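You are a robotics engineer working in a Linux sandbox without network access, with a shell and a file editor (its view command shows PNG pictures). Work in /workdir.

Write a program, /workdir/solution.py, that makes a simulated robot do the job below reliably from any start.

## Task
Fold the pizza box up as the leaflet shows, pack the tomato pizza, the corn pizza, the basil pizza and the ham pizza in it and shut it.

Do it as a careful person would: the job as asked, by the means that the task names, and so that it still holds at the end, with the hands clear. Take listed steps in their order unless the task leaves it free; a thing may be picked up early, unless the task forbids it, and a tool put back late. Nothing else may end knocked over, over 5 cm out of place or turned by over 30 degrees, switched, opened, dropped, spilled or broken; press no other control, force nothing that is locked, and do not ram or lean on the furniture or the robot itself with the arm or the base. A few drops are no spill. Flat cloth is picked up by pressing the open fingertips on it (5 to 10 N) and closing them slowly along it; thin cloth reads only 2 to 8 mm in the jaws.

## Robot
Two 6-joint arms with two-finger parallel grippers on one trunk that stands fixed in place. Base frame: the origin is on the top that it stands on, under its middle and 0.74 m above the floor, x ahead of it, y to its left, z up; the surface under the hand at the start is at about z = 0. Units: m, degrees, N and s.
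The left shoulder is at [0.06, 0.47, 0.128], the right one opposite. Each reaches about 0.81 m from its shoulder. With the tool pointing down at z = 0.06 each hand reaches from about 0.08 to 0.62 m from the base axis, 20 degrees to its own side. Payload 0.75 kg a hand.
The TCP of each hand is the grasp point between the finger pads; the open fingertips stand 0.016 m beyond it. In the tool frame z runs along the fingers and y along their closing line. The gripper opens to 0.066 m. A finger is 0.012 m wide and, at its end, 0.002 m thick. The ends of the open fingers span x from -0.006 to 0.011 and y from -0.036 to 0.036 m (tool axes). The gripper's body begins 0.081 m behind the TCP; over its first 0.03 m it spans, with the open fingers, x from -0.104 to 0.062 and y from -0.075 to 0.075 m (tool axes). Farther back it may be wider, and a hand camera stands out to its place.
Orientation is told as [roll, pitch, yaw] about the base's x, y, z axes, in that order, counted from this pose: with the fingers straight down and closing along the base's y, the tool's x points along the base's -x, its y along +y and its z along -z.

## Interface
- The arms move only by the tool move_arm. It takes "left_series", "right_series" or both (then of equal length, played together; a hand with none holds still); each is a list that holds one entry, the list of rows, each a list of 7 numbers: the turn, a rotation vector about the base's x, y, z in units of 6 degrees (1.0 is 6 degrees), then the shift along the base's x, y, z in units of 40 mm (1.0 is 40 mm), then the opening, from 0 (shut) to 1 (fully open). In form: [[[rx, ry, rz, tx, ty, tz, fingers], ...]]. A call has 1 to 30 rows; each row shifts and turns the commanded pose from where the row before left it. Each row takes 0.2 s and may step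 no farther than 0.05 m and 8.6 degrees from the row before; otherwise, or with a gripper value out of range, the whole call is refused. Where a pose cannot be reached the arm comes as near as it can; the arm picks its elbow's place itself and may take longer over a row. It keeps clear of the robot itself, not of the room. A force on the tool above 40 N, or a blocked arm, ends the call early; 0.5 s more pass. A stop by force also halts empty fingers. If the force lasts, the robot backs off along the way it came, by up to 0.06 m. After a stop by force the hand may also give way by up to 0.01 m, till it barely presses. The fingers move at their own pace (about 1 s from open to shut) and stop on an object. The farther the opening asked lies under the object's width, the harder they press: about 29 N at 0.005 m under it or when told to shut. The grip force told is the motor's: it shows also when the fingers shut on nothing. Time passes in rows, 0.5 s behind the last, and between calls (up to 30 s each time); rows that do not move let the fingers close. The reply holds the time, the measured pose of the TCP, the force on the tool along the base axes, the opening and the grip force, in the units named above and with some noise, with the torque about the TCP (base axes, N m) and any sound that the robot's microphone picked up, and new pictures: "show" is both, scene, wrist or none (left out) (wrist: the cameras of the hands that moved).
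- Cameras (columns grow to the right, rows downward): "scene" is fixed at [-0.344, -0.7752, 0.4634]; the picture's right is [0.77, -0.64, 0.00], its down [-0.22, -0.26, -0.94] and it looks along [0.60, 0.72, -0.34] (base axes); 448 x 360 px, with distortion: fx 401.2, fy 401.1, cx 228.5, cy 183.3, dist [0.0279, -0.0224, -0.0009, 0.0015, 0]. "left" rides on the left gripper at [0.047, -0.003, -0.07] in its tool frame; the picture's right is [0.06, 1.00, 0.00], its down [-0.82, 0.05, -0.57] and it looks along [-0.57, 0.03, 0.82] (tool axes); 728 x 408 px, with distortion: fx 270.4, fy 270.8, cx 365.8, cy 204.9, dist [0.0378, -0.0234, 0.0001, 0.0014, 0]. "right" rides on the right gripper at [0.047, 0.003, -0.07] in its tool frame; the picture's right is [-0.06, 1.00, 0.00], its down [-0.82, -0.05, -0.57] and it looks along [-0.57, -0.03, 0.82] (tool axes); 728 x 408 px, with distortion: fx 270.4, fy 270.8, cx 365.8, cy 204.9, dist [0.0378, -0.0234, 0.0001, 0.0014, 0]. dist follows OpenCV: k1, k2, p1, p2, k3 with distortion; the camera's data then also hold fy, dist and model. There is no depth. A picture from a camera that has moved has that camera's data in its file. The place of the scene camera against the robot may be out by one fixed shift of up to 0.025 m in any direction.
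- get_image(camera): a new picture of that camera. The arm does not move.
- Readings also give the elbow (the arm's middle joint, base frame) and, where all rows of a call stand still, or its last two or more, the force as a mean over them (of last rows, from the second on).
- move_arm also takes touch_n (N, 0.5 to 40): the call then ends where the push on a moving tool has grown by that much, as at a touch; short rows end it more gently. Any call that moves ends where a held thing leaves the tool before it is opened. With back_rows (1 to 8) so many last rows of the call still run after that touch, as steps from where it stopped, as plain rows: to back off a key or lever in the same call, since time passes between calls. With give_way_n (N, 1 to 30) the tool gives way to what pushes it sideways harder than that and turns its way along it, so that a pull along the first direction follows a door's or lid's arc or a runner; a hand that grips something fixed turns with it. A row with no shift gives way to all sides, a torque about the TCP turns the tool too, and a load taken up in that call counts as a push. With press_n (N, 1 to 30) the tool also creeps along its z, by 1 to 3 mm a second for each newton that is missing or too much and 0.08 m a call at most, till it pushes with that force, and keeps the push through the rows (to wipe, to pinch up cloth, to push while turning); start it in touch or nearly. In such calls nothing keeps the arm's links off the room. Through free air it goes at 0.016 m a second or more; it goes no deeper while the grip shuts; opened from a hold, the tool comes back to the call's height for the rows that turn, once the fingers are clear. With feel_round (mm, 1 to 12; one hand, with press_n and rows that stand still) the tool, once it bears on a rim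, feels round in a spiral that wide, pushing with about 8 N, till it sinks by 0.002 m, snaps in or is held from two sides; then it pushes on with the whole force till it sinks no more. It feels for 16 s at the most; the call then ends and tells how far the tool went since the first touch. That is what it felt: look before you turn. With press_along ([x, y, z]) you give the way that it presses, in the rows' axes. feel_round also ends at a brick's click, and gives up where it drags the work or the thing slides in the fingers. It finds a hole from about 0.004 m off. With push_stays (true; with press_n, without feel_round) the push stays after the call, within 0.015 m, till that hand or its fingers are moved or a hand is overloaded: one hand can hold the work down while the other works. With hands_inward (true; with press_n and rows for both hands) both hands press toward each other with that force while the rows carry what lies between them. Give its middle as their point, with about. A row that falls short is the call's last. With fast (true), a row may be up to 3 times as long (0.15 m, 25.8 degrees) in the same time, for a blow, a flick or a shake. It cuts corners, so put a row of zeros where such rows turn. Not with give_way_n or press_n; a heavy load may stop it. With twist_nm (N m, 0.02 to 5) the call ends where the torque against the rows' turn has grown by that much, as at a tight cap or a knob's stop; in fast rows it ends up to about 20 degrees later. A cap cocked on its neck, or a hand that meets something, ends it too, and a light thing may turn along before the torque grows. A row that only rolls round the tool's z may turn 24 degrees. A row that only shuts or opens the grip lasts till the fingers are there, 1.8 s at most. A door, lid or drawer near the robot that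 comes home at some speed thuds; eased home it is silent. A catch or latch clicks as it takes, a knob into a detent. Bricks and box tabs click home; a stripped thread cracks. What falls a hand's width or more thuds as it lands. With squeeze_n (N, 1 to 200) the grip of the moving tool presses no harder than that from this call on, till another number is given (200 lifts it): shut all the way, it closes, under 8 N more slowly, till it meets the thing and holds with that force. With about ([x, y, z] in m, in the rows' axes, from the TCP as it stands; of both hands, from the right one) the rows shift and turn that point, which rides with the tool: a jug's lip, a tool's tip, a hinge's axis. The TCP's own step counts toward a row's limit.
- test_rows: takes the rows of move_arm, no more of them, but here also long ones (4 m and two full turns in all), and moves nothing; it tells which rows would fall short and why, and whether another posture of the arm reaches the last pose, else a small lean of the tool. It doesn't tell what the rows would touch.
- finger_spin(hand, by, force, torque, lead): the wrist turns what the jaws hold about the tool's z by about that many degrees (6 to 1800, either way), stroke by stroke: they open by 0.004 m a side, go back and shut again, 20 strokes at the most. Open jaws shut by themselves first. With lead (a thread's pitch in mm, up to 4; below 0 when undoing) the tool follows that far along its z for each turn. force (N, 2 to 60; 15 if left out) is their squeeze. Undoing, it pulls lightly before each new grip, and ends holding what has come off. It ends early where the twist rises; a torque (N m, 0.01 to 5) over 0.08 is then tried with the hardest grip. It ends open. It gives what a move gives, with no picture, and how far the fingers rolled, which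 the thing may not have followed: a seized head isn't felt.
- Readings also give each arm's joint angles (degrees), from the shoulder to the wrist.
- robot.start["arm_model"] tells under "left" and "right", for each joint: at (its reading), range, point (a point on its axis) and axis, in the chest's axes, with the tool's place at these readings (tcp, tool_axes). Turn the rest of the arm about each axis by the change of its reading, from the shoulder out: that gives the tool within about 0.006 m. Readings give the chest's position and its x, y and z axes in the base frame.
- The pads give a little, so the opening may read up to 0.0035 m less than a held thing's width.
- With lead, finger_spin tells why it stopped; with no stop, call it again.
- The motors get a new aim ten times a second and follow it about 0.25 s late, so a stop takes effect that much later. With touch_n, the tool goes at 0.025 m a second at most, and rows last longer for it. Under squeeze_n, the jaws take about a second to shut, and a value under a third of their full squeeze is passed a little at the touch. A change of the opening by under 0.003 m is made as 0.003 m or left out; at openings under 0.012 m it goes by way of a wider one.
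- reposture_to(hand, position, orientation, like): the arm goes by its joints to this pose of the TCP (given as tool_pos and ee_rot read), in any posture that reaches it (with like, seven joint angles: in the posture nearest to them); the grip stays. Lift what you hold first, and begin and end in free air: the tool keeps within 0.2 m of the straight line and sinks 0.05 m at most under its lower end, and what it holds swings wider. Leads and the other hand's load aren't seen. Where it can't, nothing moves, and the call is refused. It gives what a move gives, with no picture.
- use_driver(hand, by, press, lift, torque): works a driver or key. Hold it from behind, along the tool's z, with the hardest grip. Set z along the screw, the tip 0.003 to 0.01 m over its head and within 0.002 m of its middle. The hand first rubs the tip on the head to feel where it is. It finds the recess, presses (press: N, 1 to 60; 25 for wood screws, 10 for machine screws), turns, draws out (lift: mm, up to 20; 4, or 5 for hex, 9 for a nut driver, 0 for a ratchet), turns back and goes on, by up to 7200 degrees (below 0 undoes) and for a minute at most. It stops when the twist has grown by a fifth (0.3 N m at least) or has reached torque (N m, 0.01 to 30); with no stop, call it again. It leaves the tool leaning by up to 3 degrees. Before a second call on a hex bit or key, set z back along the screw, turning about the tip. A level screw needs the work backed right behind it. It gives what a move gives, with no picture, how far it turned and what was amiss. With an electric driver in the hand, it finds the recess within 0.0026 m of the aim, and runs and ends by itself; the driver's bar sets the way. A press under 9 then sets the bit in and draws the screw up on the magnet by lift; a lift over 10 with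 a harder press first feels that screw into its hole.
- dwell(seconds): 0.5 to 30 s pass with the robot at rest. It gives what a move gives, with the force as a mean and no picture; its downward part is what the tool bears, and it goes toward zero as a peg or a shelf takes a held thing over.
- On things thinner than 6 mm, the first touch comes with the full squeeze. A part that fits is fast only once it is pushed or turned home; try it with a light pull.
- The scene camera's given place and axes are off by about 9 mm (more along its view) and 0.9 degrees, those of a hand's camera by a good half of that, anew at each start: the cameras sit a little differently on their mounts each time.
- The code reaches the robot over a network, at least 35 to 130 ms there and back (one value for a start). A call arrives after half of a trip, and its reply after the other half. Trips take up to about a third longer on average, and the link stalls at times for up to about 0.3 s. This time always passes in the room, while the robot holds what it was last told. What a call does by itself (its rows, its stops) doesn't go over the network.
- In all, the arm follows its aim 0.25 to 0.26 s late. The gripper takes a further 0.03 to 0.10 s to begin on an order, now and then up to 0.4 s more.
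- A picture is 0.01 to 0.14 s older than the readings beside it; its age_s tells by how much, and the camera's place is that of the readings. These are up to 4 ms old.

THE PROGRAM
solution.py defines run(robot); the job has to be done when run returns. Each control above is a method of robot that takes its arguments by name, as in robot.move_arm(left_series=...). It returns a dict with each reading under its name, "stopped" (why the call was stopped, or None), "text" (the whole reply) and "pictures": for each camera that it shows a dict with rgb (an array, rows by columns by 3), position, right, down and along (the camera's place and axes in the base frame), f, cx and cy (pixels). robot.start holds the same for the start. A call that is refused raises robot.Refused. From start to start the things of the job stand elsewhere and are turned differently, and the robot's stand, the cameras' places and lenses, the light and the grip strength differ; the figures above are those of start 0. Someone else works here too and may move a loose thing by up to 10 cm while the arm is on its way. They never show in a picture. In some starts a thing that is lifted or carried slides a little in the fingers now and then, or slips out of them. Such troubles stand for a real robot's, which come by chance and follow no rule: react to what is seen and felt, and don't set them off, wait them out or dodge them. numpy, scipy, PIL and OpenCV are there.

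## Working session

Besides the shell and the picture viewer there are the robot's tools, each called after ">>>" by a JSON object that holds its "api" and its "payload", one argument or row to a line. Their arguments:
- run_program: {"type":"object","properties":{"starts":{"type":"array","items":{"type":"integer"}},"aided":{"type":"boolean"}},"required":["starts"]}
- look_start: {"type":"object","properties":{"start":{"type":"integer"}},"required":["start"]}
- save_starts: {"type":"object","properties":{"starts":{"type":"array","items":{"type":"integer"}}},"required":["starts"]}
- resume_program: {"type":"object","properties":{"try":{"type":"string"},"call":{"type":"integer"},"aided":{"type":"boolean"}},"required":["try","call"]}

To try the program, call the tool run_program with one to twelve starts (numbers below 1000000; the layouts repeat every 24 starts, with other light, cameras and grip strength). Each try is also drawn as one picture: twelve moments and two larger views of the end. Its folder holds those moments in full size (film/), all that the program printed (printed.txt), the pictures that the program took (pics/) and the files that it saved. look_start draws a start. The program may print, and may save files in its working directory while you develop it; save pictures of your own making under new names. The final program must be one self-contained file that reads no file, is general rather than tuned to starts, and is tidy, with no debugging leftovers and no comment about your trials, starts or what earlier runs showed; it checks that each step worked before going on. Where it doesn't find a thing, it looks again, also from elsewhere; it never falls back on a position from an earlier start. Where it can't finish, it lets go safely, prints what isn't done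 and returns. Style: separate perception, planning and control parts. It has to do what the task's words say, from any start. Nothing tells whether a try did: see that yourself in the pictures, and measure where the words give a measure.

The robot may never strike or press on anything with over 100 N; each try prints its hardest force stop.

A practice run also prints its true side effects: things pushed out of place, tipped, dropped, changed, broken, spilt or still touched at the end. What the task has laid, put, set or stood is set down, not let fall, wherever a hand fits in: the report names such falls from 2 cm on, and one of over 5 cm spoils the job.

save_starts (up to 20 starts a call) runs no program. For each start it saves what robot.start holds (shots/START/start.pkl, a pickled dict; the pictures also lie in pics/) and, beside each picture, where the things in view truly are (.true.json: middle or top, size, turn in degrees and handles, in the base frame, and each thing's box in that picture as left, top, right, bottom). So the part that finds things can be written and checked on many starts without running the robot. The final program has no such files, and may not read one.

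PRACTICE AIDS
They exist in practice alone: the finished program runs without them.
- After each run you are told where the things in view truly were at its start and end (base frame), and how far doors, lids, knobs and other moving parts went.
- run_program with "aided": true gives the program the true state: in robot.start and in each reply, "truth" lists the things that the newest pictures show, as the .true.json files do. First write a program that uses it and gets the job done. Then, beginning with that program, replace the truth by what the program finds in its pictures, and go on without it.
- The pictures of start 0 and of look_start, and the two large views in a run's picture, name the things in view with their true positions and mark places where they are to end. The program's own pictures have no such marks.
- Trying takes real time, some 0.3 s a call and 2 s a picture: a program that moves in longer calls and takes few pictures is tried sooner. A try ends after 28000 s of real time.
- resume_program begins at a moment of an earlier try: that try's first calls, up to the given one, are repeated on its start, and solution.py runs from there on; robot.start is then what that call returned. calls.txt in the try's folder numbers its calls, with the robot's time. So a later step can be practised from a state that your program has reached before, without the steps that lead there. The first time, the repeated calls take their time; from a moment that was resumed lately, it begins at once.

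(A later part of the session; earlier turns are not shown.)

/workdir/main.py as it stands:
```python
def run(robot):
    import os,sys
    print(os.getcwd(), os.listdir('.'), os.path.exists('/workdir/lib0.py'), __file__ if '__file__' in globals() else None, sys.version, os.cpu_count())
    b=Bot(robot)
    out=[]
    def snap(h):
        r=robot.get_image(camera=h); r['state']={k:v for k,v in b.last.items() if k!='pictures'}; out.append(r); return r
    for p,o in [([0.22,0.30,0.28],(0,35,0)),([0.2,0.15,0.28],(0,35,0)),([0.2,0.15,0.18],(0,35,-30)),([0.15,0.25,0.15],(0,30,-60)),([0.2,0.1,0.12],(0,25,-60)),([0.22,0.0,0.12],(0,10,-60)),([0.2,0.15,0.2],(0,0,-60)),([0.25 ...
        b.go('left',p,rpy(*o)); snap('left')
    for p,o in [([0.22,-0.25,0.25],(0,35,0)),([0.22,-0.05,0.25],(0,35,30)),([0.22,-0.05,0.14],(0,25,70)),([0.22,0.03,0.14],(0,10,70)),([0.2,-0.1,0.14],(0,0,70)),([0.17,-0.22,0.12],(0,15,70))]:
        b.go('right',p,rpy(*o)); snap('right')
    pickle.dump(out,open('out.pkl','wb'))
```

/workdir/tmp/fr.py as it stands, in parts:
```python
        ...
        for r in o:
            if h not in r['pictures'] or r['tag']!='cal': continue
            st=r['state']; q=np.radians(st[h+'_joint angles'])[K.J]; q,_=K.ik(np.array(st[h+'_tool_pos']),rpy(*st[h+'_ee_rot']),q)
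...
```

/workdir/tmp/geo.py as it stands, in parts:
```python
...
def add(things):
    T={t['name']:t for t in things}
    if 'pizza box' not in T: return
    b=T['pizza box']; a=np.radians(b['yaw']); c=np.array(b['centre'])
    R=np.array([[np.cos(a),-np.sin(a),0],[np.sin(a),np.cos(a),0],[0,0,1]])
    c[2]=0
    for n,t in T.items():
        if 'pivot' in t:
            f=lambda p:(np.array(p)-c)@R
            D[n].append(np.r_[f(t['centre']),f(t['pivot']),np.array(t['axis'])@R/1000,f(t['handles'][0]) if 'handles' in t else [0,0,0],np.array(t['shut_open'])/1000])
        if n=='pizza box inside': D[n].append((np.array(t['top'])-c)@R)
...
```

```bash
cd /workdir; mkdir -p src; cat > src/a_geometry.py <<'E'
import cv2
import numpy as np
from scipy.optimize import least_squares

MM = 0.001
UP = np.array([0.0, 0.0, 1.0])


# =============================================================== geometry and arm model

def unit(v):
    v = np.asarray(v, float)
    return v / np.linalg.norm(v, axis=-1, keepdims=True)


def rot(vec):
    """Rotation matrix of a rotation vector."""
    return cv2.Rodrigues(np.asarray(vec, float))[0]


def rotvec(mat):
    """Rotation vector of a rotation matrix, exact for small angles too."""
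    v = np.array([mat[2, 1] - mat[1, 2], mat[0, 2] - mat[2, 0], mat[1, 0] - mat[0, 1]]) / 2
    sine, cosine = np.linalg.norm(v), (np.trace(mat) - 1) / 2
    if sine < 1e-6:
        return v if cosine > 0 else cv2.Rodrigues(mat)[0].ravel()
    return v * np.arctan2(sine, cosine) / sine


def turn(axis, degrees):
    return rot(unit(axis) * np.radians(degrees))


def nearest_rotation(mat):
    u, _, vt = np.linalg.svd(np.asarray(mat, float))
    return u @ vt


def from_rpy(rpy):
    """Tool axes (as columns) of a roll, pitch, yaw reading."""
    return (turn(UP, rpy[2]) @ turn([0, 1, 0], rpy[1]) @ turn([1, 0, 0], rpy[0])
            @ np.diag([-1.0, 1.0, -1.0]))


def to_rpy(axes):
    m = axes @ np.diag([-1.0, 1.0, -1.0])
    return np.degrees([np.arctan2(m[2, 1], m[2, 2]), -np.arcsin(m[2, 0]), np.arctan2(m[1, 0], m[0, 0])])


def tool_axes(fingers, camera_side):
    """Tool axes with the fingers along one direction and the camera toward another."""
    z = unit(fingers)
    x = unit(np.asarray(camera_side, float) - z * np.dot(camera_side, z))
    return np.column_stack([x, np.cross(z, x), z])


class Unfinished(Exception):
    """A step that cannot be completed."""


class ArmModel:
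    """Kinematics of one arm, with the corrections that the pictures have shown."""

    JOINTS = [0, 1, 3, 4, 5, 6]
    TIP = np.array([4.0, 0.0, 14.0]) * MM       # middle of the fingertips from the TCP, tool axes
    LINK_MASS = np.array([0.8, 0.32, 0.41, 0.11, 0.65])

    def __init__(self, model, chest):
        self.zero = np.radians(model["at"])[self.JOINTS]
        self.limits = np.radians(model["range"])[self.JOINTS]
        self.points = np.array(model["point"])[self.JOINTS] + chest
        self.axes = unit(np.array(model["axis"])[self.JOINTS])
        self.tcp = np.array(model["tcp"]) + chest
        self.tcp_axes = nearest_rotation(np.array(model["tool_axes"]).T)
        self.shoulder = self.points[1]
        self.correction = np.zeros(12)          # joint offsets, tip shift, tip turn

    def chain(self, q):
        """TCP, tool axes, joint axes and joint points as the motors would read them."""
        m, t, axes, points = np.eye(3), np.zeros(3), [], []
        for axis, point, angle in zip(self.axes, self.points, q - self.zero):
            axes.append(m @ axis)
            points.append(m @ point + t)
            step = rot(axis * angle)
            t = t + m @ (point - step @ point)
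            m = m @ step
        return m @ self.tcp + t, m @ self.tcp_axes, np.array(axes), np.array(points)

    def solve(self, position, axes, q):
        """Joint angles near q for a TCP pose, and whether they reach it."""
        q = np.array(q, float)
        for _ in range(40):
            p, m, ax, pt = self.chain(q)
            miss = np.r_[position - p, 0.2 * rotvec(axes @ m.T)]
            if np.abs(miss).max() < 1e-5:
                return q, True
            jac = np.r_[np.cross(ax, p - pt).T, 0.2 * ax.T]
            step = np.linalg.solve(jac.T @ jac + 1e-6 * np.eye(6), jac.T @ miss)
            step *= min(1.0, 0.4 / np.abs(step).max())
            q = np.clip(q + step, self.limits[:, 0] + 0.04, self.limits[:, 1] - 0.04)
        return q, False

    def tip(self, q, correction=None):
        """True pose of the fingertips' middle at the joint readings q."""
        c = self.correction if correction is None else correction
        p, m, _, _ = self.chain(q + c[:6])
        return p + m @ (self.TIP + c[6:9]), m @ rot(c[9:])

    def reach(self, position, axes, q):
        """Joint readings at which the fingertips truly have this pose."""
        c = self.correction
        m = axes @ rot(-c[9:])
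        q, ok = self.solve(position - m @ (self.TIP + c[6:9]), m, q + c[:6])
        return q - c[:6], ok

    def weight_torque(self, q):
        p, m, ax, pt = self.chain(q)
        centres = np.vstack([(pt[1:4] + pt[2:5]) / 2, pt[5], p - 0.11 * m[:, 2] - 0.01 * m[:, 0]])
        torque = np.zeros(6)
        for j in range(1, 6):
            lever = self.LINK_MASS[j - 1:] @ (centres[j - 1:] - pt[j])
            torque[j] = np.cross(lever, -9.81 * UP) @ ax[j]
        return torque

    def force_torque(self, q, force):
        """Joint torques that make the fingertips push with this force."""
        p, m, ax, pt = self.chain(q)
        return np.cross(ax, p + m @ self.TIP - pt) @ force
E
cat > src/d_control.py <<'E'


# =============================================================== control

class Aim:
    """A place for the fingertips: pose, opening in metres and the force to push with."""

    def __init__(self, position, axes, opening, push=(0, 0, 0)):
        self.position = np.array(position, float)
        self.axes = axes
        self.opening = opening
        self.push = np.array(push, float)

    def but(self, **changes):
        return Aim(**{**vars(self), **changes})

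    def shifted(self, shift):
        return self.but(position=self.position + shift)

    def toward(self, other, share):
        mix = lambda a, b: a + (b - a) * share
        return Aim(mix(self.position, other.position), rot(rotvec(other.axes @ self.axes.T) * share) @ self.axes,
                   mix(self.opening, other.opening), mix(self.push, other.push))


class Hand:
    """One arm: its readings, its commanded pose, and the feed-forward for its soft joints."""

    FULL = 0.066
    PLAY = np.radians([0.37, 0.6, 0.5, 0.13, 0.13, 0.28])       # lag that friction causes
    SAG = np.radians([0.0, 0.16, 0.14, 2.5, 0.7, 0.0])          # per N m of the arm's weight
    STIFFNESS = np.array([100.0, 265.0, 227.0, 20.0, 37.0, 10.4])

    def __init__(self, name, start):
        self.name = name
        self.model = ArmModel(start["arm_model"][name], np.array(start["chest position"]))
        self.mount = None
        self.bias = np.zeros(6)
        self.lean = np.zeros(6)
        self.read(start)
        self.commanded = self.model.chain(self.q)[:2]
        self.accept_pose()

    def read(self, reply):
        get = lambda key: np.array(reply[f"{self.name}_{key}"], float)
        coarse = np.radians(get("joint angles"))[ArmModel.JOINTS]
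        self.q, ok = self.model.solve(get("tool_pos"), from_rpy(get("ee_rot")), coarse)
        if not ok or np.abs(self.q - coarse).max() > 0.01:
            self.q = coarse
        self.opening = float(get("gripper_width"))
        self.force = get("wrist_force")

    def pose(self):
        return self.model.tip(self.q)

    def accept_pose(self):
        """Takes the place where the hand stands as its aim."""
        self.aim = Aim(*self.pose(), self.opening)
        self.aim_q = self.q.copy()

    def rows(self, aims):
        """Rows of move_arm for a series of close aims; advances the commanded pose."""
        rows, q, lean, (position, axes) = [], self.aim_q, self.lean, self.commanded
        for aim in aims:
            new_q, ok = self.model.reach(aim.position, aim.axes, q)
            if not ok:
                raise Unfinished(f"the {self.name} hand cannot reach {aim.position.round(3)}")
            lean = np.clip(lean + (new_q - q) / np.radians(0.15), -1, 1)
            q = new_q
            ahead = (self.PLAY * lean - self.SAG * self.model.weight_torque(q) + self.bias
                     + self.model.force_torque(q, aim.push) / self.STIFFNESS)
            p, m, _, _ = self.model.chain(q + ahead)
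            spin, shift = np.degrees(rotvec(m @ axes.T)), p - position
            spin *= min(1.0, 8.5 / (np.linalg.norm(spin) + 1e-9))
            shift *= min(1.0, 0.049 / (np.linalg.norm(shift) + 1e-9))
            position, axes = position + shift, rot(np.radians(spin)) @ axes
            rows.append([*map(float, spin / 6), *map(float, shift / 0.04),
                         float(np.clip(aim.opening / self.FULL, 0, 1))])
        return rows, (aims[-1], q, lean, (position, axes))

    def commit(self, state):
        self.aim, self.aim_q, self.lean, self.commanded = state


def spaced(start, aims, step, degrees):
    """The way through the aims, cut into rows no longer than step and degrees."""
    series = []
    for aim in aims:
        far = max(np.linalg.norm(aim.position - start.position) / step,
                  np.degrees(np.linalg.norm(rotvec(aim.axes @ start.axes.T))) / degrees,
                  abs(aim.opening - start.opening) / 0.015,
                  np.linalg.norm(aim.push - start.push) / 3)
        count = max(1, int(np.ceil(far - 1e-6)))
        series += [start.toward(aim, (k + 1) / count) for k in range(count)]
        start = aim
    return series


class Arms:
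    """Moves the hands and takes their pictures."""

    def __init__(self, robot):
        self.robot = robot
        self.hands = {name: Hand(name, robot.start) for name in ("left", "right")}
        self.reply = robot.start

    def note(self, reply):
        self.reply = reply
        for hand in self.hands.values():
            hand.read(reply)

    def restart(self, hand, position, axes):
        """Sends a hand to a TCP pose in free air, which makes its commanded pose known."""
        self.note(self.robot.reposture_to(hand=hand.name, position=[float(v) for v in position],
                                          orientation=[float(v) for v in to_rpy(axes)]))
        hand.commanded = (np.array(position, float), axes)
        hand.accept_pose()

    def move(self, ways, step=0.03, degrees=6.5, **options):
        """Takes each hand of {hand: [aims]} through its aims, the hands together."""
        series = {hand: spaced(hand.aim, aims, step, degrees) for hand, aims in ways.items()}
        count = max(map(len, series.values()))
        for first in range(0, count, 30):
            rows, states = {}, {}
            for hand, aims in series.items():
                aims = (aims + aims[-1:] * count)[first:min(first + 30, count)]
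                part, states[hand] = hand.rows(aims)
                rows[f"{hand.name}_series"] = [part]
            self.note(self.robot.move_arm(**rows, **options))
            for hand, state in states.items():
                hand.commit(state)
            if self.reply["stopped"]:
                raise Unfinished(self.reply["stopped"])

    def go(self, hand, *aims, **options):
        self.move({hand: list(aims)}, **options)

    def settle(self, hand, within=1.5 * MM, tries=3):
        """Corrects a hand in free air by its readings."""
        for _ in range(tries):
            if np.linalg.norm(hand.pose()[0] - hand.aim.position) < within:
                break
            hand.bias += np.clip(hand.aim_q - hand.q, -0.015, 0.015)
            self.go(hand, hand.aim)

    def picture(self, name):
        return self.robot.get_image(camera=name)["pictures"][name]
E
cat > src/b_perception.py <<'E'


# =============================================================== perception

class View:
    """A picture with the lens and the pose of its camera (axes: right, down, along as columns)."""

    def __init__(self, picture):
        self.rgb = np.asarray(picture["rgb"])
        self.position = np.array(picture["position"], float)
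        self.axes = nearest_rotation(np.column_stack([picture[k] for k in ("right", "down", "along")]))
        self.focal = np.array([picture["f"], picture.get("fy", picture["f"])], float)
        self.centre = np.array([picture["cx"], picture["cy"]], float)
        self.dist = np.array(picture.get("dist", np.zeros(5)), float)
        self.soft = cv2.GaussianBlur(self.rgb.astype(np.float32), (0, 0), 0.7)

    def at(self, position, axes):
        view = object.__new__(View)
        vars(view).update(vars(self), position=position, axes=axes)
        return view

    def nudged(self, change):
        """The view turned by change[:3] about its own place and shifted by change[3:]."""
        return self.at(self.position + change[3:], rot(change[:3]) @ self.axes)

    def project(self, points):
        local = (points - self.position) @ self.axes
        depth = np.maximum(local[..., 2], 1e-3)
        x, y = local[..., 0] / depth, local[..., 1] / depth
        k1, k2, p1, p2, k3 = self.dist
        r2 = np.minimum(x * x + y * y, 3.0)
        gain = 1 + r2 * (k1 + r2 * (k2 + r2 * k3))
        u = x * gain + 2 * p1 * x * y + p2 * (r2 + 2 * x * x)
        v = y * gain + p1 * (r2 + 2 * y * y) + 2 * p2 * x * y
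        pixels = np.stack([u, v], -1) * self.focal + self.centre
        return np.where(((r2 < 3.0) & (depth > 5e-3))[..., None], pixels, -1e4)

    def sample(self, pixels, image=None):
        pixels = pixels.astype(np.float32)
        return cv2.remap(self.soft if image is None else image, pixels[..., 0], pixels[..., 1],
                         cv2.INTER_LINEAR, borderValue=(np.nan,) * 3)

    def across(self, points, along, outward):
        """Pixels of edge points, and the unit normals of their edges in the picture."""
        pixels = self.project(points)
        tangent = self.project(points + 0.2 * MM * along) - pixels
        normal = tangent[:, ::-1] * [-1, 1] / (np.linalg.norm(tangent, axis=1, keepdims=True) + 1e-12)
        side = ((self.project(points + 0.2 * MM * outward) - pixels) * normal).sum(1)
        return pixels, normal * np.where(side < 0, -1, 1)[:, None]


def peak_offsets(strength, offsets):
    """Sub-pixel place and height of the highest peak in each row."""
    strength = np.clip(np.nan_to_num(strength), 0, None)
    near = np.abs(offsets[None] - offsets[strength.argmax(1)][:, None]) <= 1.5
    weight = near * strength ** 2
    return (weight * offsets).sum(1) / (weight.sum(1) + 1e-12), strength.max(1)


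# Outline of a finger as its own camera sees it: from the tip's middle, tool axes, fingers shut.
FINGER_EDGE = np.array([[12.53, 16.77, -38], [4.93, 0.1, 0.4], [-4.93, -0.25, -0.4], [-19.04, 3.67, -38]]) * MM


def fit_mount(shots):
    """Pose of a hand's camera from the fingertips, out of [(view in tip axes, opening)]."""
    points, along = [], []
    for k, (first, last, count) in enumerate(((0.3, 0.95, 14), (0.25, 0.75, 6), (0.05, 0.7, 14))):
        edge = FINGER_EDGE[k + 1] - FINGER_EDGE[k]
        points += [FINGER_EDGE[k] + share * edge for share in np.linspace(first, last, count)]
        along += [unit(edge)] * count
    points, along, change = np.array(points), np.array(along), np.zeros(6)
    outward = np.array([[1, 0, 1]] * 14 + [[0, -1, 0]] * 6 + [[0, -1, 0]] * 14, float)
    for reach in (35, 25, 15, 8, 4, 3, 3):
        found = []
        for view, opening in shots:
            for side in (1, -1):
                flip = np.array([1, side, 1])
                edge = (points + [0, opening / 2, 0]) * flip
                pixels, normal = view.nudged(change).across(edge, along * flip, outward * flip)
                offsets = np.arange(-reach, reach + 0.1, 0.25)
                red = view.sample(pixels[:, None] + normal[:, None] * offsets[:, None])[..., 0]
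                shift, height = peak_offsets((red[:, 4:] - red[:, :-4]) * (red[:, :-4] < 110), offsets[2:-2])
                keep = height > 6
                found.append((view, edge[keep], (pixels + normal * shift[:, None])[keep], normal[keep]))

        def misses(x):
            return np.concatenate([((v.nudged(x).project(p) - t) * n).sum(1) for v, p, t, n in found]
                                  + [x / np.array([20, 20, 20, 12, 12, 12]) / MM])
        change = least_squares(misses, change, loss="soft_l1", f_scale=0.5, x_scale=MM).x
    view = shots[0][0].nudged(change)
    return (view.position, view.axes), np.mean(np.abs(misses(change)[:-6]) < 0.8)


# Half of the flat blank's outline in the box's frame (x across, y toward the lid).
BLANK = np.array([(0, -198), (31, -198), (32, -201), (63, -201), (64, -198), (81, -198), (84, -148.5),
                  (89.5, -149), (124.5, -149), (134.5, -129), (134.5, -88), (136.5, -88), (136.5, 88),
                  (134.5, 88), (134.5, 125), (125, 144.5), (89.5, 144.5), (82, 146), (96, 152), (110, 166),
                  (123.7, 192), (123.7, 292), (82.5, 308), (82.5, 315), (77.5, 315), (65.5, 356.5),
                  (0, 356.5)]) * MM


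def box_frame(state):
    """Origin and axes of the box: x away from the robot's mast, y toward the lid, z up."""
    x, y, heading = state
    toward_lid = np.array([np.cos(heading), np.sin(heading), 0.0])
    across = np.cross(toward_lid, UP)
    return np.array([x, y, 0.0]), np.column_stack([across * np.sign(across[0]), toward_lid, UP])


def brownness(rgb):
    return (rgb[..., 0] - rgb[..., 2]) / (rgb.sum(-1) + 12)


def flat_edges(view, frame, reach, keep=None):
    points, outward = [], []
    for a, b in zip(BLANK[:-1], BLANK[1:]):
        length = np.linalg.norm(b - a)
        for s in np.arange(3 * MM, length - 2 * MM, 4 * MM) if length > 12 * MM else ():
            d = (b - a) / length
            for side in (1, -1):
                points.append([*((a + d * s) * [side, 1]), 0])
                outward.append([d[1] * side, -d[0], 0])
    points, outward = np.array(points), np.array(outward)
    if keep is not None:
        k = keep(points); points, outward = points[k], outward[k]
    points, outward = points @ frame[1].T + frame[0], outward @ frame[1].T
    points[:, 2] = np.where(((view.position - points) * outward).sum(1) > 0, 0, 3 * MM)
    pixels, normal = view.across(points, np.cross(outward, UP), outward)
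    offsets = np.arange(-reach - 4, reach + 4.1, 0.5)
    rgb = view.sample(pixels[:, None] + normal[:, None] * offsets[:, None])
    brown, light = brownness(rgb), rgb.mean(-1)
    good = (brown[:, :-12] > 0.11) & (brown[:, 12:] < 0.08) & (light[:, 12:] > 85) & (light[:, :-12] > 60)
    shift, height = peak_offsets((brown[:, 4:-8] - brown[:, 8:-4]) * good, offsets[6:-6])
    ok = height > 0.03
    return points[ok], (pixels + normal * shift[:, None])[ok], normal[ok]


class World:
    """Kalman filter over both arms' corrections and the box's place."""

    ARM_DOUBT = np.r_[np.radians([1.0, 0.6, 0.6, 3.0, 1.5, 1.5]), [0.7 * MM] * 3, np.radians([0.4] * 3)]
    VIEW_DOUBT = np.r_[np.radians([0.15] * 3), [0.6 * MM] * 3]

    def __init__(self, hands):
        self.models = {name: hand.model for name, hand in hands.items()}
        self.slots = {"left": slice(0, 12), "right": slice(12, 24)}
        self.state = np.zeros(27)
        self.doubt = np.diag(np.r_[self.ARM_DOUBT, self.ARM_DOUBT, 0, 0, 0] ** 2)

    def frame(self):
        return box_frame(self.state[24:])

    def loosen(self, shift, degrees):
        """The box may have moved by this much."""
        self.doubt[24:, 24:] += np.diag([shift, shift, np.radians(degrees)]) ** 2

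    def camera(self, hand, state):
        """Pose of a hand's camera, carried along as if the box stood at the present estimate."""
        position, axes = hand.model.tip(hand.q, state[self.slots[hand.name]])
        position, axes = position + axes @ hand.mount[0], axes @ hand.mount[1]
        back = rot(UP * (self.state[26] - state[26]))
        return back @ (position - [*state[24:26], 0]) + [*self.state[24:26], 0], back @ axes

    def view(self, hand, picture):
        return View(picture).at(*self.camera(hand, self.state))

    def observe(self, hand, picture, edges=flat_edges, reaches=(20, 10, 5, 3, 3)):
        view = self.view(hand, picture)
        link = np.zeros((6, 27))
        for k in range(27):
            position, axes = self.camera(hand, self.state + 1e-5 * np.eye(27)[k])
            link[:, k] = np.r_[rotvec(axes @ view.axes.T), position - view.position] / 1e-5
        prior = np.linalg.inv(link @ self.doubt @ link.T + np.diag(self.VIEW_DOUBT ** 2))
        change = np.zeros(6)
        for reach in reaches:
            points, target, normal = edges(view.nudged(change), self.frame(), reach)
            if len(points) < 12:
                return 0, 0
            for k in range(5):
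                misses = lambda x: ((view.nudged(x).project(points) - target) * normal).sum(1)
                miss = misses(change)
                jac = np.column_stack([(misses(change + 1e-5 * e) - miss) / 1e-5 for e in np.eye(6)])
                weight = 0.7 / (1 + (miss / (reach if k < 2 else max(0.5, reach / 8))) ** 2)
                seen = jac.T @ (jac * weight[:, None])
                change = change - np.linalg.solve(seen + prior, jac.T @ (weight * miss) + prior @ change)
        gain = self.doubt @ link.T @ prior
        self.state = self.state + gain @ change
        self.doubt = self.doubt - gain @ (np.linalg.inv(prior) - np.linalg.inv(prior + seen)) @ gain.T
        for name, model in self.models.items():
            model.correction = self.state[self.slots[name]].copy()
        return int((np.abs(miss) < 1).sum()), len(miss)
E
cat > dev.py <<'E'
"""development harness (not part of the solution)"""
import pickle,glob,os,sys,time
for _f in sorted(glob.glob('/workdir/src/*.py')): exec(compile(open(_f).read(),_f,'exec'))
np.set_printoptions(suppress=True,linewidth=200,precision=1)
LOG=None
def log(*a):
    global LOG
    LOG=LOG or open('log.txt','a',buffering=1); print(*a,file=LOG)
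class Counting:
    def __init__(s,robot,n=0): s.r=robot; s.n=n; s.start=robot.start; s.Refused=robot.Refused; s.truth={}; s.see(robot.start)
    def see(s,r):
        if r.get('pictures'):
            s.fresh={t['name'].replace('pizza box ',''):t for t in r.get('truth') or []}; s.truth.update(s.fresh)
    def __getattr__(s,k):
        def f(**kw):
            r=getattr(s.r,k)(**kw); s.n+=1; s.see(r)
            odd=[l for l in r['text'].split('\n') if not l.startswith(('left_','right_','time','chest','left joints','right joints','taken'))]
            if odd: log('  [call %d]'%s.n,' | '.join(odd)[:300])
            return r
        return f
class X:
    """experiment helper"""
    def __init__(s,robot):
        s.rb=Counting(robot); s.arms=Arms(s.rb); s.w=World(s.arms.hands); s.k=0
    def save(s,name):
        rb,rep=s.rb,s.arms.reply; s.rb=s.arms.robot=s.arms.reply=None; s.n=rb.n; s.tr=rb.truth
        pickle.dump(s,open(f'ck_{name}.pkl','wb')); s.rb=s.arms.robot=rb; s.arms.reply=rep; print('checkpoint',name,'call',rb.n)
    @staticmethod
    def load(robot,run,name):
        s=pickle.load(open(glob.glob(f'/workdir/runs/{run}_*/ck_{name}.pkl')[0],'rb')); s.rb=s.arms.robot=Counting(robot,s.n); s.rb.truth={**s.tr,**s.rb.truth}; s.k=0; return s
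    def P(s,x,y,z): o,A=s.w.frame(); return o+A@np.array([x,y,z])*MM
    def V(s,x,y,z): return s.w.frame()[1]@np.array([x,y,z],float)
    def inbox(s,p): o,A=s.w.frame(); return (p-o)@A*1000
    def aim(s,p,fingers,cam,w=0,push=(0,0,0)): return Aim(s.P(*p),tool_axes(s.V(*fingers),s.V(*cam)),w*MM,s.V(*push))
    def rep(s,h,tag=''):
        p,R=h.pose(); A=s.w.frame()[1]
        log(tag,'call',s.rb.n,'F' if h is s.F else 'L','tip',s.inbox(p),'err',(p-h.aim.position)@A*1000,np.degrees(rotvec(R@h.aim.axes.T))@A,'w',round(h.opening*1000,1),'force',h.force@A)
    def angles(s,T=None): return {k:round(t['now']) for k,t in (T or s.rb.fresh).items() if 'now' in t and abs(t['now'])>.6}
    def snap(s,h,tag=''):
        name=h if isinstance(h,str) else h.name; pic=s.arms.picture(name); im=np.ascontiguousarray(pic['rgb'][...,::-1] if name=='scene' else pic['rgb'][::-1,::-1,::-1]).copy()
        cv2.putText(im,f'{s.k} {tag}',(5,20),0,.6,(0,255,255),2); cv2.imwrite(f's{s.k:02d}.png',im); s.k+=1
        b=s.rb.fresh.get('pizza box'); log('   snap',s.k-1,tag,s.angles(),(s.inbox(np.array(b['centre'])),b['yaw'],b['tilt']) if b else '')
        return pic
    def truthbox(s):
        b=s.rb.truth['pizza box']; s.w.state[24:]=[*b['centre'][:2],np.radians(b['yaw']+90)]
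    def look(s,h,**k):
        r=s.w.observe(h,s.snap(h,'look'),**k); h.aim=h.aim.but(position=h.model.tip(h.aim_q)[0],axes=h.model.tip(h.aim_q)[1]); log('   look',h.name,r,s.w.state[24:26]*1000,np.degrees(s.w.state[26])-90); return r
    def setup(s):
        s.truthbox(); s.w.loosen(.002,.6); m=np.sign(np.sin(s.w.state[26])); H=s.arms.hands
        s.L,s.F=(H['left'],H['right']) if m>0 else (H['right'],H['left'])
        for h in (s.L,s.F):
            sg=1 if h.name=='left' else -1; R=from_rpy([0,20,-65*sg]); s.arms.restart(h,[0.2,0.26*sg,0.2],R); shots=[]
            for w in (.033,.066):
                s.arms.go(h,h.aim.but(opening=w)); s.arms.go(h,h.aim); pic=s.arms.picture(h.name); v=View(pic); p,R=h.pose()
                shots.append((v.at((v.position-p)@R,R.T@v.axes) if not shots else v.at(shots[0][0].position,shots[0][0].axes),h.opening))
            h.mount,q=fit_mount(shots); log('mount',h.mount[0]*1000,q)
        for h,sg in ((s.L,1),(s.F,-1)):
            home=h.aim
            for k,(p,f,c) in enumerate((((0,130,170),(0,.25,-1),(0,1,0)),((-10,100,120),(.1,0,-1),(-1,1,0)),((10,100,110),(-.2,0,-1),(1,.6,0)))):
                s.arms.go(h,s.aim((p[0],p[1]*sg,p[2]),(f[0],f[1]*sg,f[2]),(c[0],c[1]*sg,0),66)); s.look(h,reaches=(30,20,10,5,3,3) if k==0 else (15,8,4,3)); s.rep(h)
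            s.arms.go(h,home)
        log(np.degrees(s.w.state[[0,1,2,3,4,5,12,13,14,15,16,17]]))
E
cat > mont.py <<'E'
import sys,glob,cv2,numpy as np
run=sorted(glob.glob('/workdir/runs/%s*/'%(sys.argv[1] if sys.argv[1]!='-' else '')))[-1]
fs=sorted(glob.glob(run+'s[0-9]*.png'))
if len(sys.argv)>2 and sys.argv[2]!='-': fs=[run+'s%02d.png'%int(k) for k in sys.argv[2].split(',')]
n=int(sys.argv[3]) if len(sys.argv)>3 else 3; W=1560//n; H=W*408//728
ims=[]
for f in fs:
    a=cv2.imread(f); k=min(W/a.shape[1],H/a.shape[0]); a=cv2.resize(a,None,fx=k,fy=k,interpolation=cv2.INTER_AREA); b=np.zeros((H,W,3),np.uint8); b[:a.shape[0],:a.shape[1]]=a[:H,:W]; ims.append(b)
while len(ims)%n: ims.append(ims[0]*0)
if ims: cv2.imwrite('/workdir/tmp/a.png',np.vstack([np.hstack(ims[i:i+n]) for i in range(0,len(ims),n)]))
print(run); print(open(run+'log.txt').read()[-9000:])
E
cat > solution.py <<'E'
import sys; sys.path.insert(0,'/workdir')
from dev import *
def run(robot):
    x=X(robot); x.setup(); x.save('cal'); A=x.arms; F,L=x.F,x.L
    # L holds the base; F scoops the far side wall with one finger's inner face
    A.go(L,x.aim((-30,60,30),(0,-.6,-1),(0,1,0),0)); A.settle(L); x.rep(L)
    A.go(L,x.aim((-30,60,3),(0,-.6,-1),(0,1,0),0),step=.01); x.rep(L)
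    A.go(L,L.aim.but(push=[0,0,-8])); x.rep(L); x.snap(L,'hold')
    f=unit([-.45,.2,-1]); a=x.aim((0,0,0),f,(0,-1,0),66); side=a.axes[:,1]*np.sign(a.axes[:,1]@x.V(1,0,0))*.033
    at=lambda p,push=(0,0,0): a.but(position=x.P(*p)-side,push=x.V(*push))
    A.go(F,at((145,-60,40))); A.settle(F); x.rep(F)
    A.go(F,at((145,-60,0)),step=.01); x.rep(F); 
    A.go(F,at((145,-60,0),(0,0,-2))); x.rep(F); x.snap(F,'down'); x.save('down')
    for X_ in (138,132,126,120,110):
        A.go(F,at((X_,-60,0),(0,0,-1)),step=.004); x.rep(F,str(x.inbox(F.pose()[0]+side))); x.snap(F,str(X_))
E
```

```text
(no output)
```

>>> {"api": "run_program", "payload": {
  "starts": [4],
  "aided": true
}}

```text
start 4: the program ran to its end; ended at 58 s after 49 calls; force stops 0; side effects: pizza box is still touched; pizza box right side is still touched; picture: runs/010_start4/film.png
truly, at the start (base frame, m): pizza box middle [0.194, 0.102, 0.002], turned -3.0 degrees; tomato pizza middle [0.113, -0.199, 0.021], turned -80.0 degrees; pizza box inside top [0.194, 0.103, 0.003], turned -3.0 degrees; corn pizza middle [0.125, -0.292, 0.021], turned 3.0 degrees; basil pizza middle [0.228, -0.28, 0.021], turned 99.0 degrees; ham pizza middle [0.216, -0.186, 0.021], turned -176.0 degrees; pizza box right lid wing middle [0.306, 0.329, 0.002], turned to 0.0 degrees (shut 90.0, open 0.0); pizza box lid flap middle [0.209, 0.437, 0.002], turned to 0.0 degrees (shut 90.0, open 0.0); pizza box lid middle [0.204, 0.33, 0.002], turned to 0.0 degrees (shut 90.0, open 0.0); pizza box right back ear middle [0.31, 0.213, 0.002], turned to 0.0 degrees (shut 90.0, open 0.0); wooden serving board middle [0.171, -0.239, 0.006], turned -83.0 degrees; pizza box back wall middle [0.199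, 0.218, 0.002], turned to -0.0 degrees (shut 90.0, open 0.0); pizza box left lid wing middle [0.103, 0.338, 0.002], turned to 0.0 degrees (shut 90.0, open 0.0); pizza box right side middle [0.305, 0.097, 0.002], turned to 0.0 degrees (shut 90.0, open 0.0); pizza box left back ear middle [0.088, 0.223, 0.002], turned to 0.0 degrees (shut 90.0, open 0.0); pizza box inner wall middle [0.186, -0.071, 0.002], turned to 0.0 degrees (shut 90.0, open 0.0)
truly, at the end (base frame, m): pizza box middle [0.195, 0.099, 0.002], turned -2.0 degrees; tomato pizza middle [0.113, -0.199, 0.021], turned -80.0 degrees; pizza box inside top [0.195, 0.101, 0.003], turned -2.0 degrees; corn pizza middle [0.125, -0.292, 0.021], turned 3.0 degrees; basil pizza middle [0.228, -0.28, 0.021], turned 99.0 degrees; ham pizza middle [0.216, -0.186, 0.021], turned -176.0 degrees; pizza box back wall middle [0.2, 0.216, 0.002], turned to 0.1 degrees (shut 90.0, open 0.0); pizza box right front ear middle [0.301, -0.023, 0.002], turned to -0.0 degrees (shut 90.0, open 0.0); pizza box right side middle [0.306, 0.094, 0.002], turned to 0.0 degrees (shut 90.0, open 0.0); pizza box left back ear middle [0.089, 0.22, 0.002], turned to 0.1 degrees (shut 90.0, open 0.0); pizza box left side middle [0.083, 0.104, 0.002], turned to 0.1 degrees (shut 90.0, open 0.0); pizza box front wall middle [0.19, -0.017, 0.002], turned to 0.1 degrees (shut 90.0, open 0.0); pizza box wall top middle [0.189, -0.046, 0.002], turned to 0.0 degrees (shut 90.0, open 0.0); pizza box right back ear middle [0.311, 0.211, 0.002], turned to 0.1 degrees (shut 90.0, open 0.0); pizza box inner wall middle [0.187, -0.074, 0.002], turned to 0.0 degrees (shut 90.0, open 0.0); pizza box lid middle [0.205, 0.327, 0.002], turned to -0.1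 degrees (shut 90.0, open 0.0)
truly, parts that move: pizza box right lid wing turns from 90 (shut) to 0 (open) degrees: 0 at the start, 0 to 0 on the way, 0 at the end; pizza box lid flap turns from 90 (shut) to 0 (open) degrees: 0 at the start, 0 to 0 on the way, 0 at the end; pizza box lid turns from 90 (shut) to 0 (open) degrees: 0 at the start, -0.1 to 0 on the way, -0.1 at the end; pizza box right back ear turns from 90 (shut) to 0 (open) degrees: 0 at the start, 0 to 0.1 on the way, 0.1 at the end; pizza box back wall turns from 90 (shut) to 0 (open) degrees: -0 at the start, -0 to 0.1 on the way, 0.1 at the end; pizza box left lid wing turns from 90 (shut) to 0 (open) degrees: 0 at the start, 0 to 0 on the way, 0 at the end; pizza box right side turns from 90 (shut) to 0 (open) degrees: 0 at the start, 0 to 0.1 on the way, 0 at the end; pizza box left back ear turns from 90 (shut) to 0 (open) degrees: 0 at the start, 0 to 0.1 on the way, 0.1 at the end
checkpoint cal call 28
checkpoint down call 39
```

```bash
cd /workdir; python3 mont.py - 6,7,8,9,10,12
```

```text
/workdir/runs/010_start4/
mount [ 41.7  -3.8 -87.3] 0.9779411764705882
mount [ 38.4   5.  -72.6] 0.9545454545454546
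   snap 0 look {} (array([0., 0., 2.]), -3.0, 0)
   look left (202, 205) [194.3 100.2] -3.1437849368670783
 call 16 L tip [ -9.5 126.3 166.5] err [-0.1  0.8 -1.5] [0.4 0.  0.1] w 66.0 force [ 1.1 -1.   1.4]
   snap 1 look {} (array([-0.4,  1.8,  2. ]), -3.0, 0)
   look left (166, 167) [194.2 100. ] -3.0521879496813256
 call 18 L tip [-10.5 100.3 121.1] err [-0.2  0.3  1.1] [ 0.1 -0.1 -0.5] w 66.0 force [ 0.5 -2.   0. ]
   snap 2 look {} (array([-0.3,  2. ,  2. ]), -3.0, 0)
   look left (105, 108) [194.3  99.9] -3.0357525547828317
 call 20 L tip [  8.9 101.5 108.8] err [-0.7  1.3 -0.9] [0.1 0.4 0.5] w 66.0 force [-0.7  1.9 -0.3]
   snap 3 look {} (array([-0.4,  2.1,  2. ]), -3.0, 0)
   look right (185, 206) [195.2 100.4] -2.7653255061072173
 call 23 F tip [  -0.7 -132.6  168.7] err [-2.6 -1.7 -0.4] [ 0.  -0.   0.2] w 66.0 force [-0.6 -4.3 -1.2]
   snap 4 look {} (array([-1.3,  1.6,  2. ]), -3.0, 0)
   look right (182, 184) [195.2 100.2] -2.7219298838942194
 call 25 F tip [ -10.3 -100.6  116.8] err [-0.6 -0.2 -2.4] [-0.3 -0.2  0.3] w 66.0 force [0.2 3.8 0.9]
   snap 5 look {} (array([-1.3,  1.7,  2. ]), -3.0, 0)
   look right (91, 92) [195.1 100.2] -2.7717464483570353
 call 27 F tip [  8.4 -99.3 110.8] err [-0.9  0.2  1. ] [ 0.3  0.5 -0. ] w 66.0 force [-0.6 -3.5 -0.7]
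[-1.  -0.4  0.4  4.2 -1.2  0.9  0.6  0.2  0.2 -2.4 -0.   2. ]
 call 29 L tip [-29.7  60.9  29.1] err [ 0.3  0.9 -0.9] [0.2 0.  0.2] w 0.0 force [ 0.1 -1.4  0.5]
 call 30 L tip [-27.9  58.7   6.4] err [ 2.1 -1.3  3.4] [-0.3  0.1  0.8] w 0.0 force [-1.2  4.5 12.4]
 call 31 L tip [-27.9  58.4   6.3] err [ 2.1 -1.6  3.3] [-0.7 -0.2  0.3] w 0.0 force [-0.3  3.1 20.3]
   snap 6 hold {} (array([-0.1, -1.2,  2. ]), -2.0, 0)
 call 36 F tip [113.3 -57.1  50.7] err [-1.6  2.9 -2.8] [ 0.2 -0.2  0.2] w 66.0 force [-1.3  2.9  7. ]
 call 37 F tip [115.1 -59.9  15.9] err [0.2 0.1 2.4] [-0.5 -0.4 -0.2] w 65.7 force [-1.3 -0.1 11.6]
 call 38 F tip [115.2 -59.9  15.8] err [0.3 0.1 2.3] [-0.3 -0.5 -0.1] w 65.4 force [-2.9 -0.2 11.1]
   snap 7 down {} (array([-0.1, -1.2,  2. ]), -2.0, 0)
[144.8 -59.9   2.2] call 40 F tip [114.8 -59.9  15.8] err [6.8 0.1 2.2] [ 0.3 -0.9 -0.5] w 65.7 force [3.  6.3 7.3]
   snap 8 138 {} (array([-0.1, -1.2,  2. ]), -2.0, 0)
[144.3 -60.2   2. ] call 42 F tip [114.2 -60.2  15.6] err [12.3 -0.2  2. ] [ 0.6 -1.4 -1.1] w 66.0 force [6.1 8.  5. ]
   snap 9 132 {} (array([-0.1, -1.2,  2. ]), -2.0, 0)
[142.6 -62.    2.1] call 44 F tip [112.5 -62.   15.7] err [16.6 -2.   2.1] [ 0.6 -1.5 -1.5] w 66.0 force [7.3 6.2 5.4]
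   snap 10 126 {} (array([-0.1, -1.2,  2. ]), -2.0, 0)
[140.6 -63.5   2.1] call 46 F tip [110.5 -63.5  15.6] err [20.6 -3.5  2.1] [ 0.3 -1.5 -1.8] w 66.0 force [7.2 5.5 5.2]
   snap 11 120 {} (array([-0.1, -1.2,  2. ]), -2.0, 0)
[137.6 -65.2   2.1] call 48 F tip [107.5 -65.2  15.6] err [27.6 -5.2  2.1] [ 0.4 -1.8 -2.3] w 66.0 force [8.  6.1 4.7]
   snap 12 110 {} (array([-0.1, -1.2,  2. ]), -2.0, 0)
```

View /workdir/tmp/a.png

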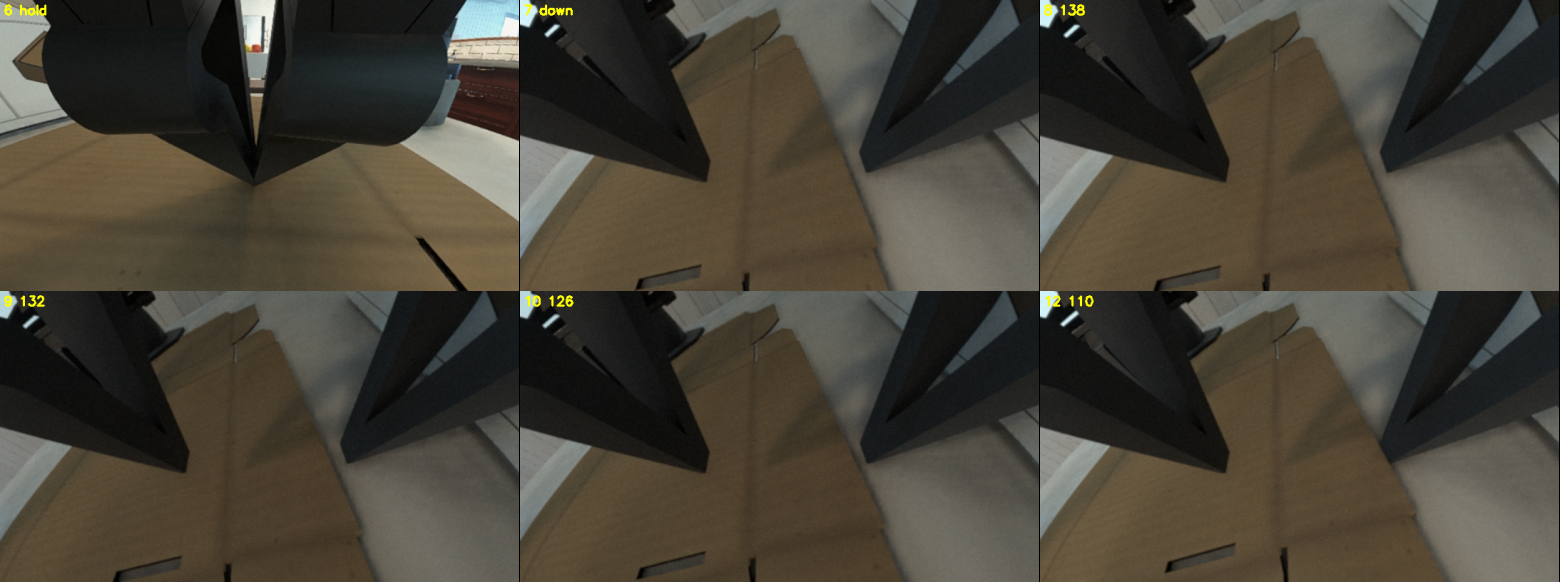

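```bash
cd /workdir; cat > solution.py <<'E'
import sys; sys.path.insert(0,'/workdir')
from dev import *
def run(robot):
    x=X.load(robot,'010','cal'); A=x.arms; F,L=x.F,x.L
    A.go(F,x.aim((-20,-60,30),(0,.6,-1),(0,-1,0),0)); x.rep(F)
    A.go(F,x.aim((-20,-60,5.5),(0,.6,-1),(0,-1,0),0),step=.01); x.rep(F)
    A.go(F,F.aim.but(push=[0,0,-4])); x.rep(F)
    f=unit([-.45,-.1,-1]); a=x.aim((0,0,0),f,(0,1,0),66); side=a.axes[:,1]*np.sign(a.axes[:,1]@x.V(1,0,0))*.033
    at=lambda p,push=(0,0,0): a.but(position=x.P(*p)-side,push=x.V(*push))
    def rep(t=''): x.rep(L,t+str(x.inbox(L.pose()[0]+side)))
    A.go(L,at((142,50,40))); rep(); A.settle(L); rep()
    A.go(L,at((142,50,1.5)),step=.01); rep()
    A.go(L,at((142,50,1.5),(0,0,3))); rep(); x.snap(L,'down'); x.save('down')
    A.go(L,at((134,50,1.5),(-1,0,3)),step=.004); rep(); x.snap(L)
    A.go(L,at((134,50,1.5),(-3,0,3)),step=.004); rep(); x.snap(L)
    for ang in (10,20,35,50,70,90):
        r=np.radians(ang); A.go(L,at((86.5+47*np.cos(r),50,1.5+47*np.sin(r)),(-2*(ang<30),0,0)),step=.004); rep(); x.snap(L,str(ang))
    A.go(L,at((120,50,50)),at((120,50,90))); x.snap(L,'free')
E
```

```text
(no output)
```

>>> {"api": "resume_program", "payload": {
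  "try": "runs/010_start4",
  "call": 28,
  "aided": true
}}

```text
start 4: the program ran to its end; ended at 62 s after 25 calls; force stops 0; side effects: pizza box is still touched; picture: runs/011_start4/film.png
truly, at the start (base frame, m): pizza box middle [0.194, 0.102, 0.002], turned -3.0 degrees; tomato pizza middle [0.113, -0.199, 0.021], turned -80.0 degrees; pizza box inside top [0.194, 0.103, 0.003], turned -3.0 degrees; corn pizza middle [0.125, -0.292, 0.021], turned 3.0 degrees; basil pizza middle [0.228, -0.28, 0.021], turned 99.0 degrees; ham pizza middle [0.216, -0.186, 0.021], turned -176.0 degrees; pizza box right lid wing middle [0.306, 0.329, 0.002], turned to 0.0 degrees (shut 90.0, open 0.0); pizza box lid flap middle [0.209, 0.437, 0.002], turned to 0.0 degrees (shut 90.0, open 0.0); pizza box lid middle [0.204, 0.33, 0.002], turned to 0.0 degrees (shut 90.0, open 0.0); pizza box right back ear middle [0.31, 0.213, 0.002], turned to 0.0 degrees (shut 90.0, open 0.0); wooden serving board middle [0.171, -0.239, 0.006], turned -83.0 degrees; pizza box back wall middle [0.199, 0.218, 0.002], turned to -0.0 degrees (shut 90.0, open 0.0); pizza box left lid wing middle [0.103, 0.338, 0.002], turned to 0.0 degrees (shut 90.0, open 0.0); pizza box right side middle [0.305, 0.097, 0.002], turned to 0.0 degrees (shut 90.0, open 0.0); pizza box left back ear middle [0.088, 0.223, 0.002], turned to 0.0 degrees (shut 90.0, open 0.0); pizza box inner wall middle [0.186, -0.071, 0.002], turned to 0.0 degrees (shut 90.0, open 0.0)
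truly, at the end (base frame, m): pizza box middle [0.19, 0.103, 0.002], turned -1.0 degrees; tomato pizza middle [0.113, -0.199, 0.021], turned -80.0 degrees; pizza box inside top [0.19, 0.105, 0.003], turned -1.0 degrees; corn pizza middle [0.125, -0.292, 0.021], turned 3.0 degrees; basil pizza middle [0.228, -0.28, 0.021], turned 99.0 degrees; ham pizza middle [0.216, -0.186, 0.021], turned -176.0 degrees; pizza box front wall middle [0.188, -0.014, 0.002], turned to 0.0 degrees (shut 90.0, open 0.0); pizza box wall top middle [0.188, -0.042, 0.002], turned to -0.0 degrees (shut 90.0, open 0.0); pizza box left front ear middle [0.076, -0.013, 0.002], turned to 0.0 degrees (shut 90.0, open 0.0); pizza box left side middle [0.078, 0.105, 0.002], turned to 0.0 degrees (shut 90.0, open 0.0); pizza box inner wall middle [0.187, -0.07, 0.002], turned to -0.0 degrees (shut 90.0, open 0.0); pizza box right side middle [0.301, 0.102, 0.002], turned to 0.1 degrees (shut 90.0, open 0.0); pizza box right back ear middle [0.303, 0.218, 0.002], turned to 0.0 degrees (shut 90.0, open 0.0); pizza box right front ear middle [0.299, -0.016, 0.002], turned to 0.0 degrees (shut 90.0, open 0.0); pizza box back wall middle [0.191, 0.22, 0.002], turned to 0.0 degrees (shut 90.0, open 0.0); pizza box left back ear middle [0.08, 0.221, 0.002], turned to 0.0 degrees (shut 90.0, open 0.0)
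truly, parts that move: pizza box right lid wing turns from 90 (shut) to 0 (open) degrees: 0 at the start, 0 to 0 on the way, 0 at the end; pizza box lid flap turns from 90 (shut) to 0 (open) degrees: 0 at the start, 0 to 0 on the way, 0 at the end; pizza box lid turns from 90 (shut) to 0 (open) degrees: 0 at the start, 0 to 0 on the way, -0 at the end; pizza box right back ear turns from 90 (shut) to 0 (open) degrees: 0 at the start, 0 to 0 on the way, 0 at the end; pizza box back wall turns from 90 (shut) to 0 (open) degrees: -0 at the start, -0 to -0 on the way, 0 at the end; pizza box left lid wing turns from 90 (shut) to 0 (open) degrees: 0 at the start, 0 to 0 on the way, 0 at the end; pizza box right side turns from 90 (shut) to 0 (open) degrees: 0 at the start, 0 to 0.7 on the way, 0.1 at the end; pizza box left back ear turns from 90 (shut) to 0 (open) degrees: 0 at the start, 0 to 0 on the way, 0 at the end
checkpoint down call 35
```

```bash
cd /workdir; python3 mont.py - 0,2,3,5,8,9
```

```text
/workdir/runs/011_start4/
 call 29 F tip [-20.7 -61.1  31.7] err [-0.7 -1.1  1.7] [-0.4  0.1 -0.1] w 0.0 force [-1.4 -2.5  0.6]
 call 30 F tip [-21.5 -59.1   7. ] err [-1.5  0.9  1.5] [ 0.2 -0.1  0. ] w 0.0 force [0.8 0.1 1.2]
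 call 31 F tip [-21.5 -59.    6.8] err [-1.5  1.   1.3] [ 0.2 -0.2  0.2] w 0.0 force [0.6 0.9 6.9]
[141.7  51.1  39.7] call 32 L tip [111.6  51.1  53.2] err [-0.3  1.1 -0.3] [-0.1  0.   0.6] w 66.0 force [-1.9  1.9 -0.2]
[141.7  51.1  39.7] call 32 L tip [111.6  51.1  53.2] err [-0.3  1.1 -0.3] [-0.1  0.   0.6] w 66.0 force [-1.9  1.9 -0.2]
[142.8  48.    5.8] call 33 L tip [112.7  48.   19.3] err [ 0.8 -2.   4.3] [-0.6 -0.1  0.6] w 66.0 force [-2.4  0.7  4.7]
[140.7  48.3   4.2] call 34 L tip [110.6  48.3  17.7] err [-1.3 -1.7  2.7] [-0.5  0.5  0.3] w 66.0 force [ 0.7 -0.8  0.2]
   snap 0 down {} (array([-1.2,  1.8,  2. ]), -3.0, 0)
[135.4  49.2   4.1] call 36 L tip [105.3  49.2  17.7] err [ 1.4 -0.8  2.6] [-0.5  0.4  0.4] w 66.0 force [ 6.2  0.2 -1.2]
   snap 1  {} (array([-2.2,  1.7,  2. ]), -2.0, 0)
[133.8  49.7   4.1] call 38 L tip [103.7  49.7  17.6] err [-0.2 -0.3  2.6] [-0.5  0.5  0.6] w 66.0 force [ 6.8  0.  -0.6]
   snap 2  {'right side': 1} (array([-3.3,  2.7,  2. ]), -2.0, 0)
[124.1  47.    8.8] call 40 L tip [94.  47.  22.4] err [-8.7 -3.  -0.8] [-0.   1.6 -0. ] w 66.0 force [ 0.9 -0.4 -0.9]
   snap 3 10 {} (array([-5.3,  2.6,  2. ]), -1.0, 0)
[122.8  47.7  16.7] call 42 L tip [92.7 47.7 30.2] err [-7.8 -2.3 -0.9] [-0.1  1.7 -0.1] w 66.0 force [-0.6 -0.1 -0.7]
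   snap 4 20 {} (array([-5.3,  2.6,  2. ]), -1.0, 0)
[122.6  48.4  27.4] call 44 L tip [92.5 48.4 40.9] err [-2.4 -1.6 -1.1] [-0.1  0.9 -0. ] w 66.0 force [ 2.3 -0.6 -0.1]
   snap 5 35 {} (array([-5.3,  2.6,  2. ]), -1.0, 0)
[114.2  48.8  36.9] call 46 L tip [84.1 48.8 50.5] err [-2.5 -1.2 -0.6] [ 0.   0.7 -0.2] w 66.0 force [ 1.6 -2.1 -1.6]
   snap 6 50 {} (array([-5.3,  2.6,  2. ]), -1.0, 0)
[101.2  49.3  45.2] call 48 L tip [71.1 49.3 58.8] err [-1.4 -0.7 -0.4] [-0.2  0.5  0.2] w 66.0 force [ 2.5 -2.  -0.2]
   snap 7 70 {} (array([-5.3,  2.6,  2. ]), -1.0, 0)
[84.9 49.4 48.3] call 50 L tip [54.8 49.4 61.8] err [-1.6 -0.6 -0.2] [-0.1  0.5  0.2] w 66.0 force [ 1.7 -2.8 -0.3]
   snap 8 90 {} (array([-5.3,  2.6,  2. ]), -1.0, 0)
   snap 9 free {} (array([-5.3,  2.6,  2. ]), -1.0, 0)
```

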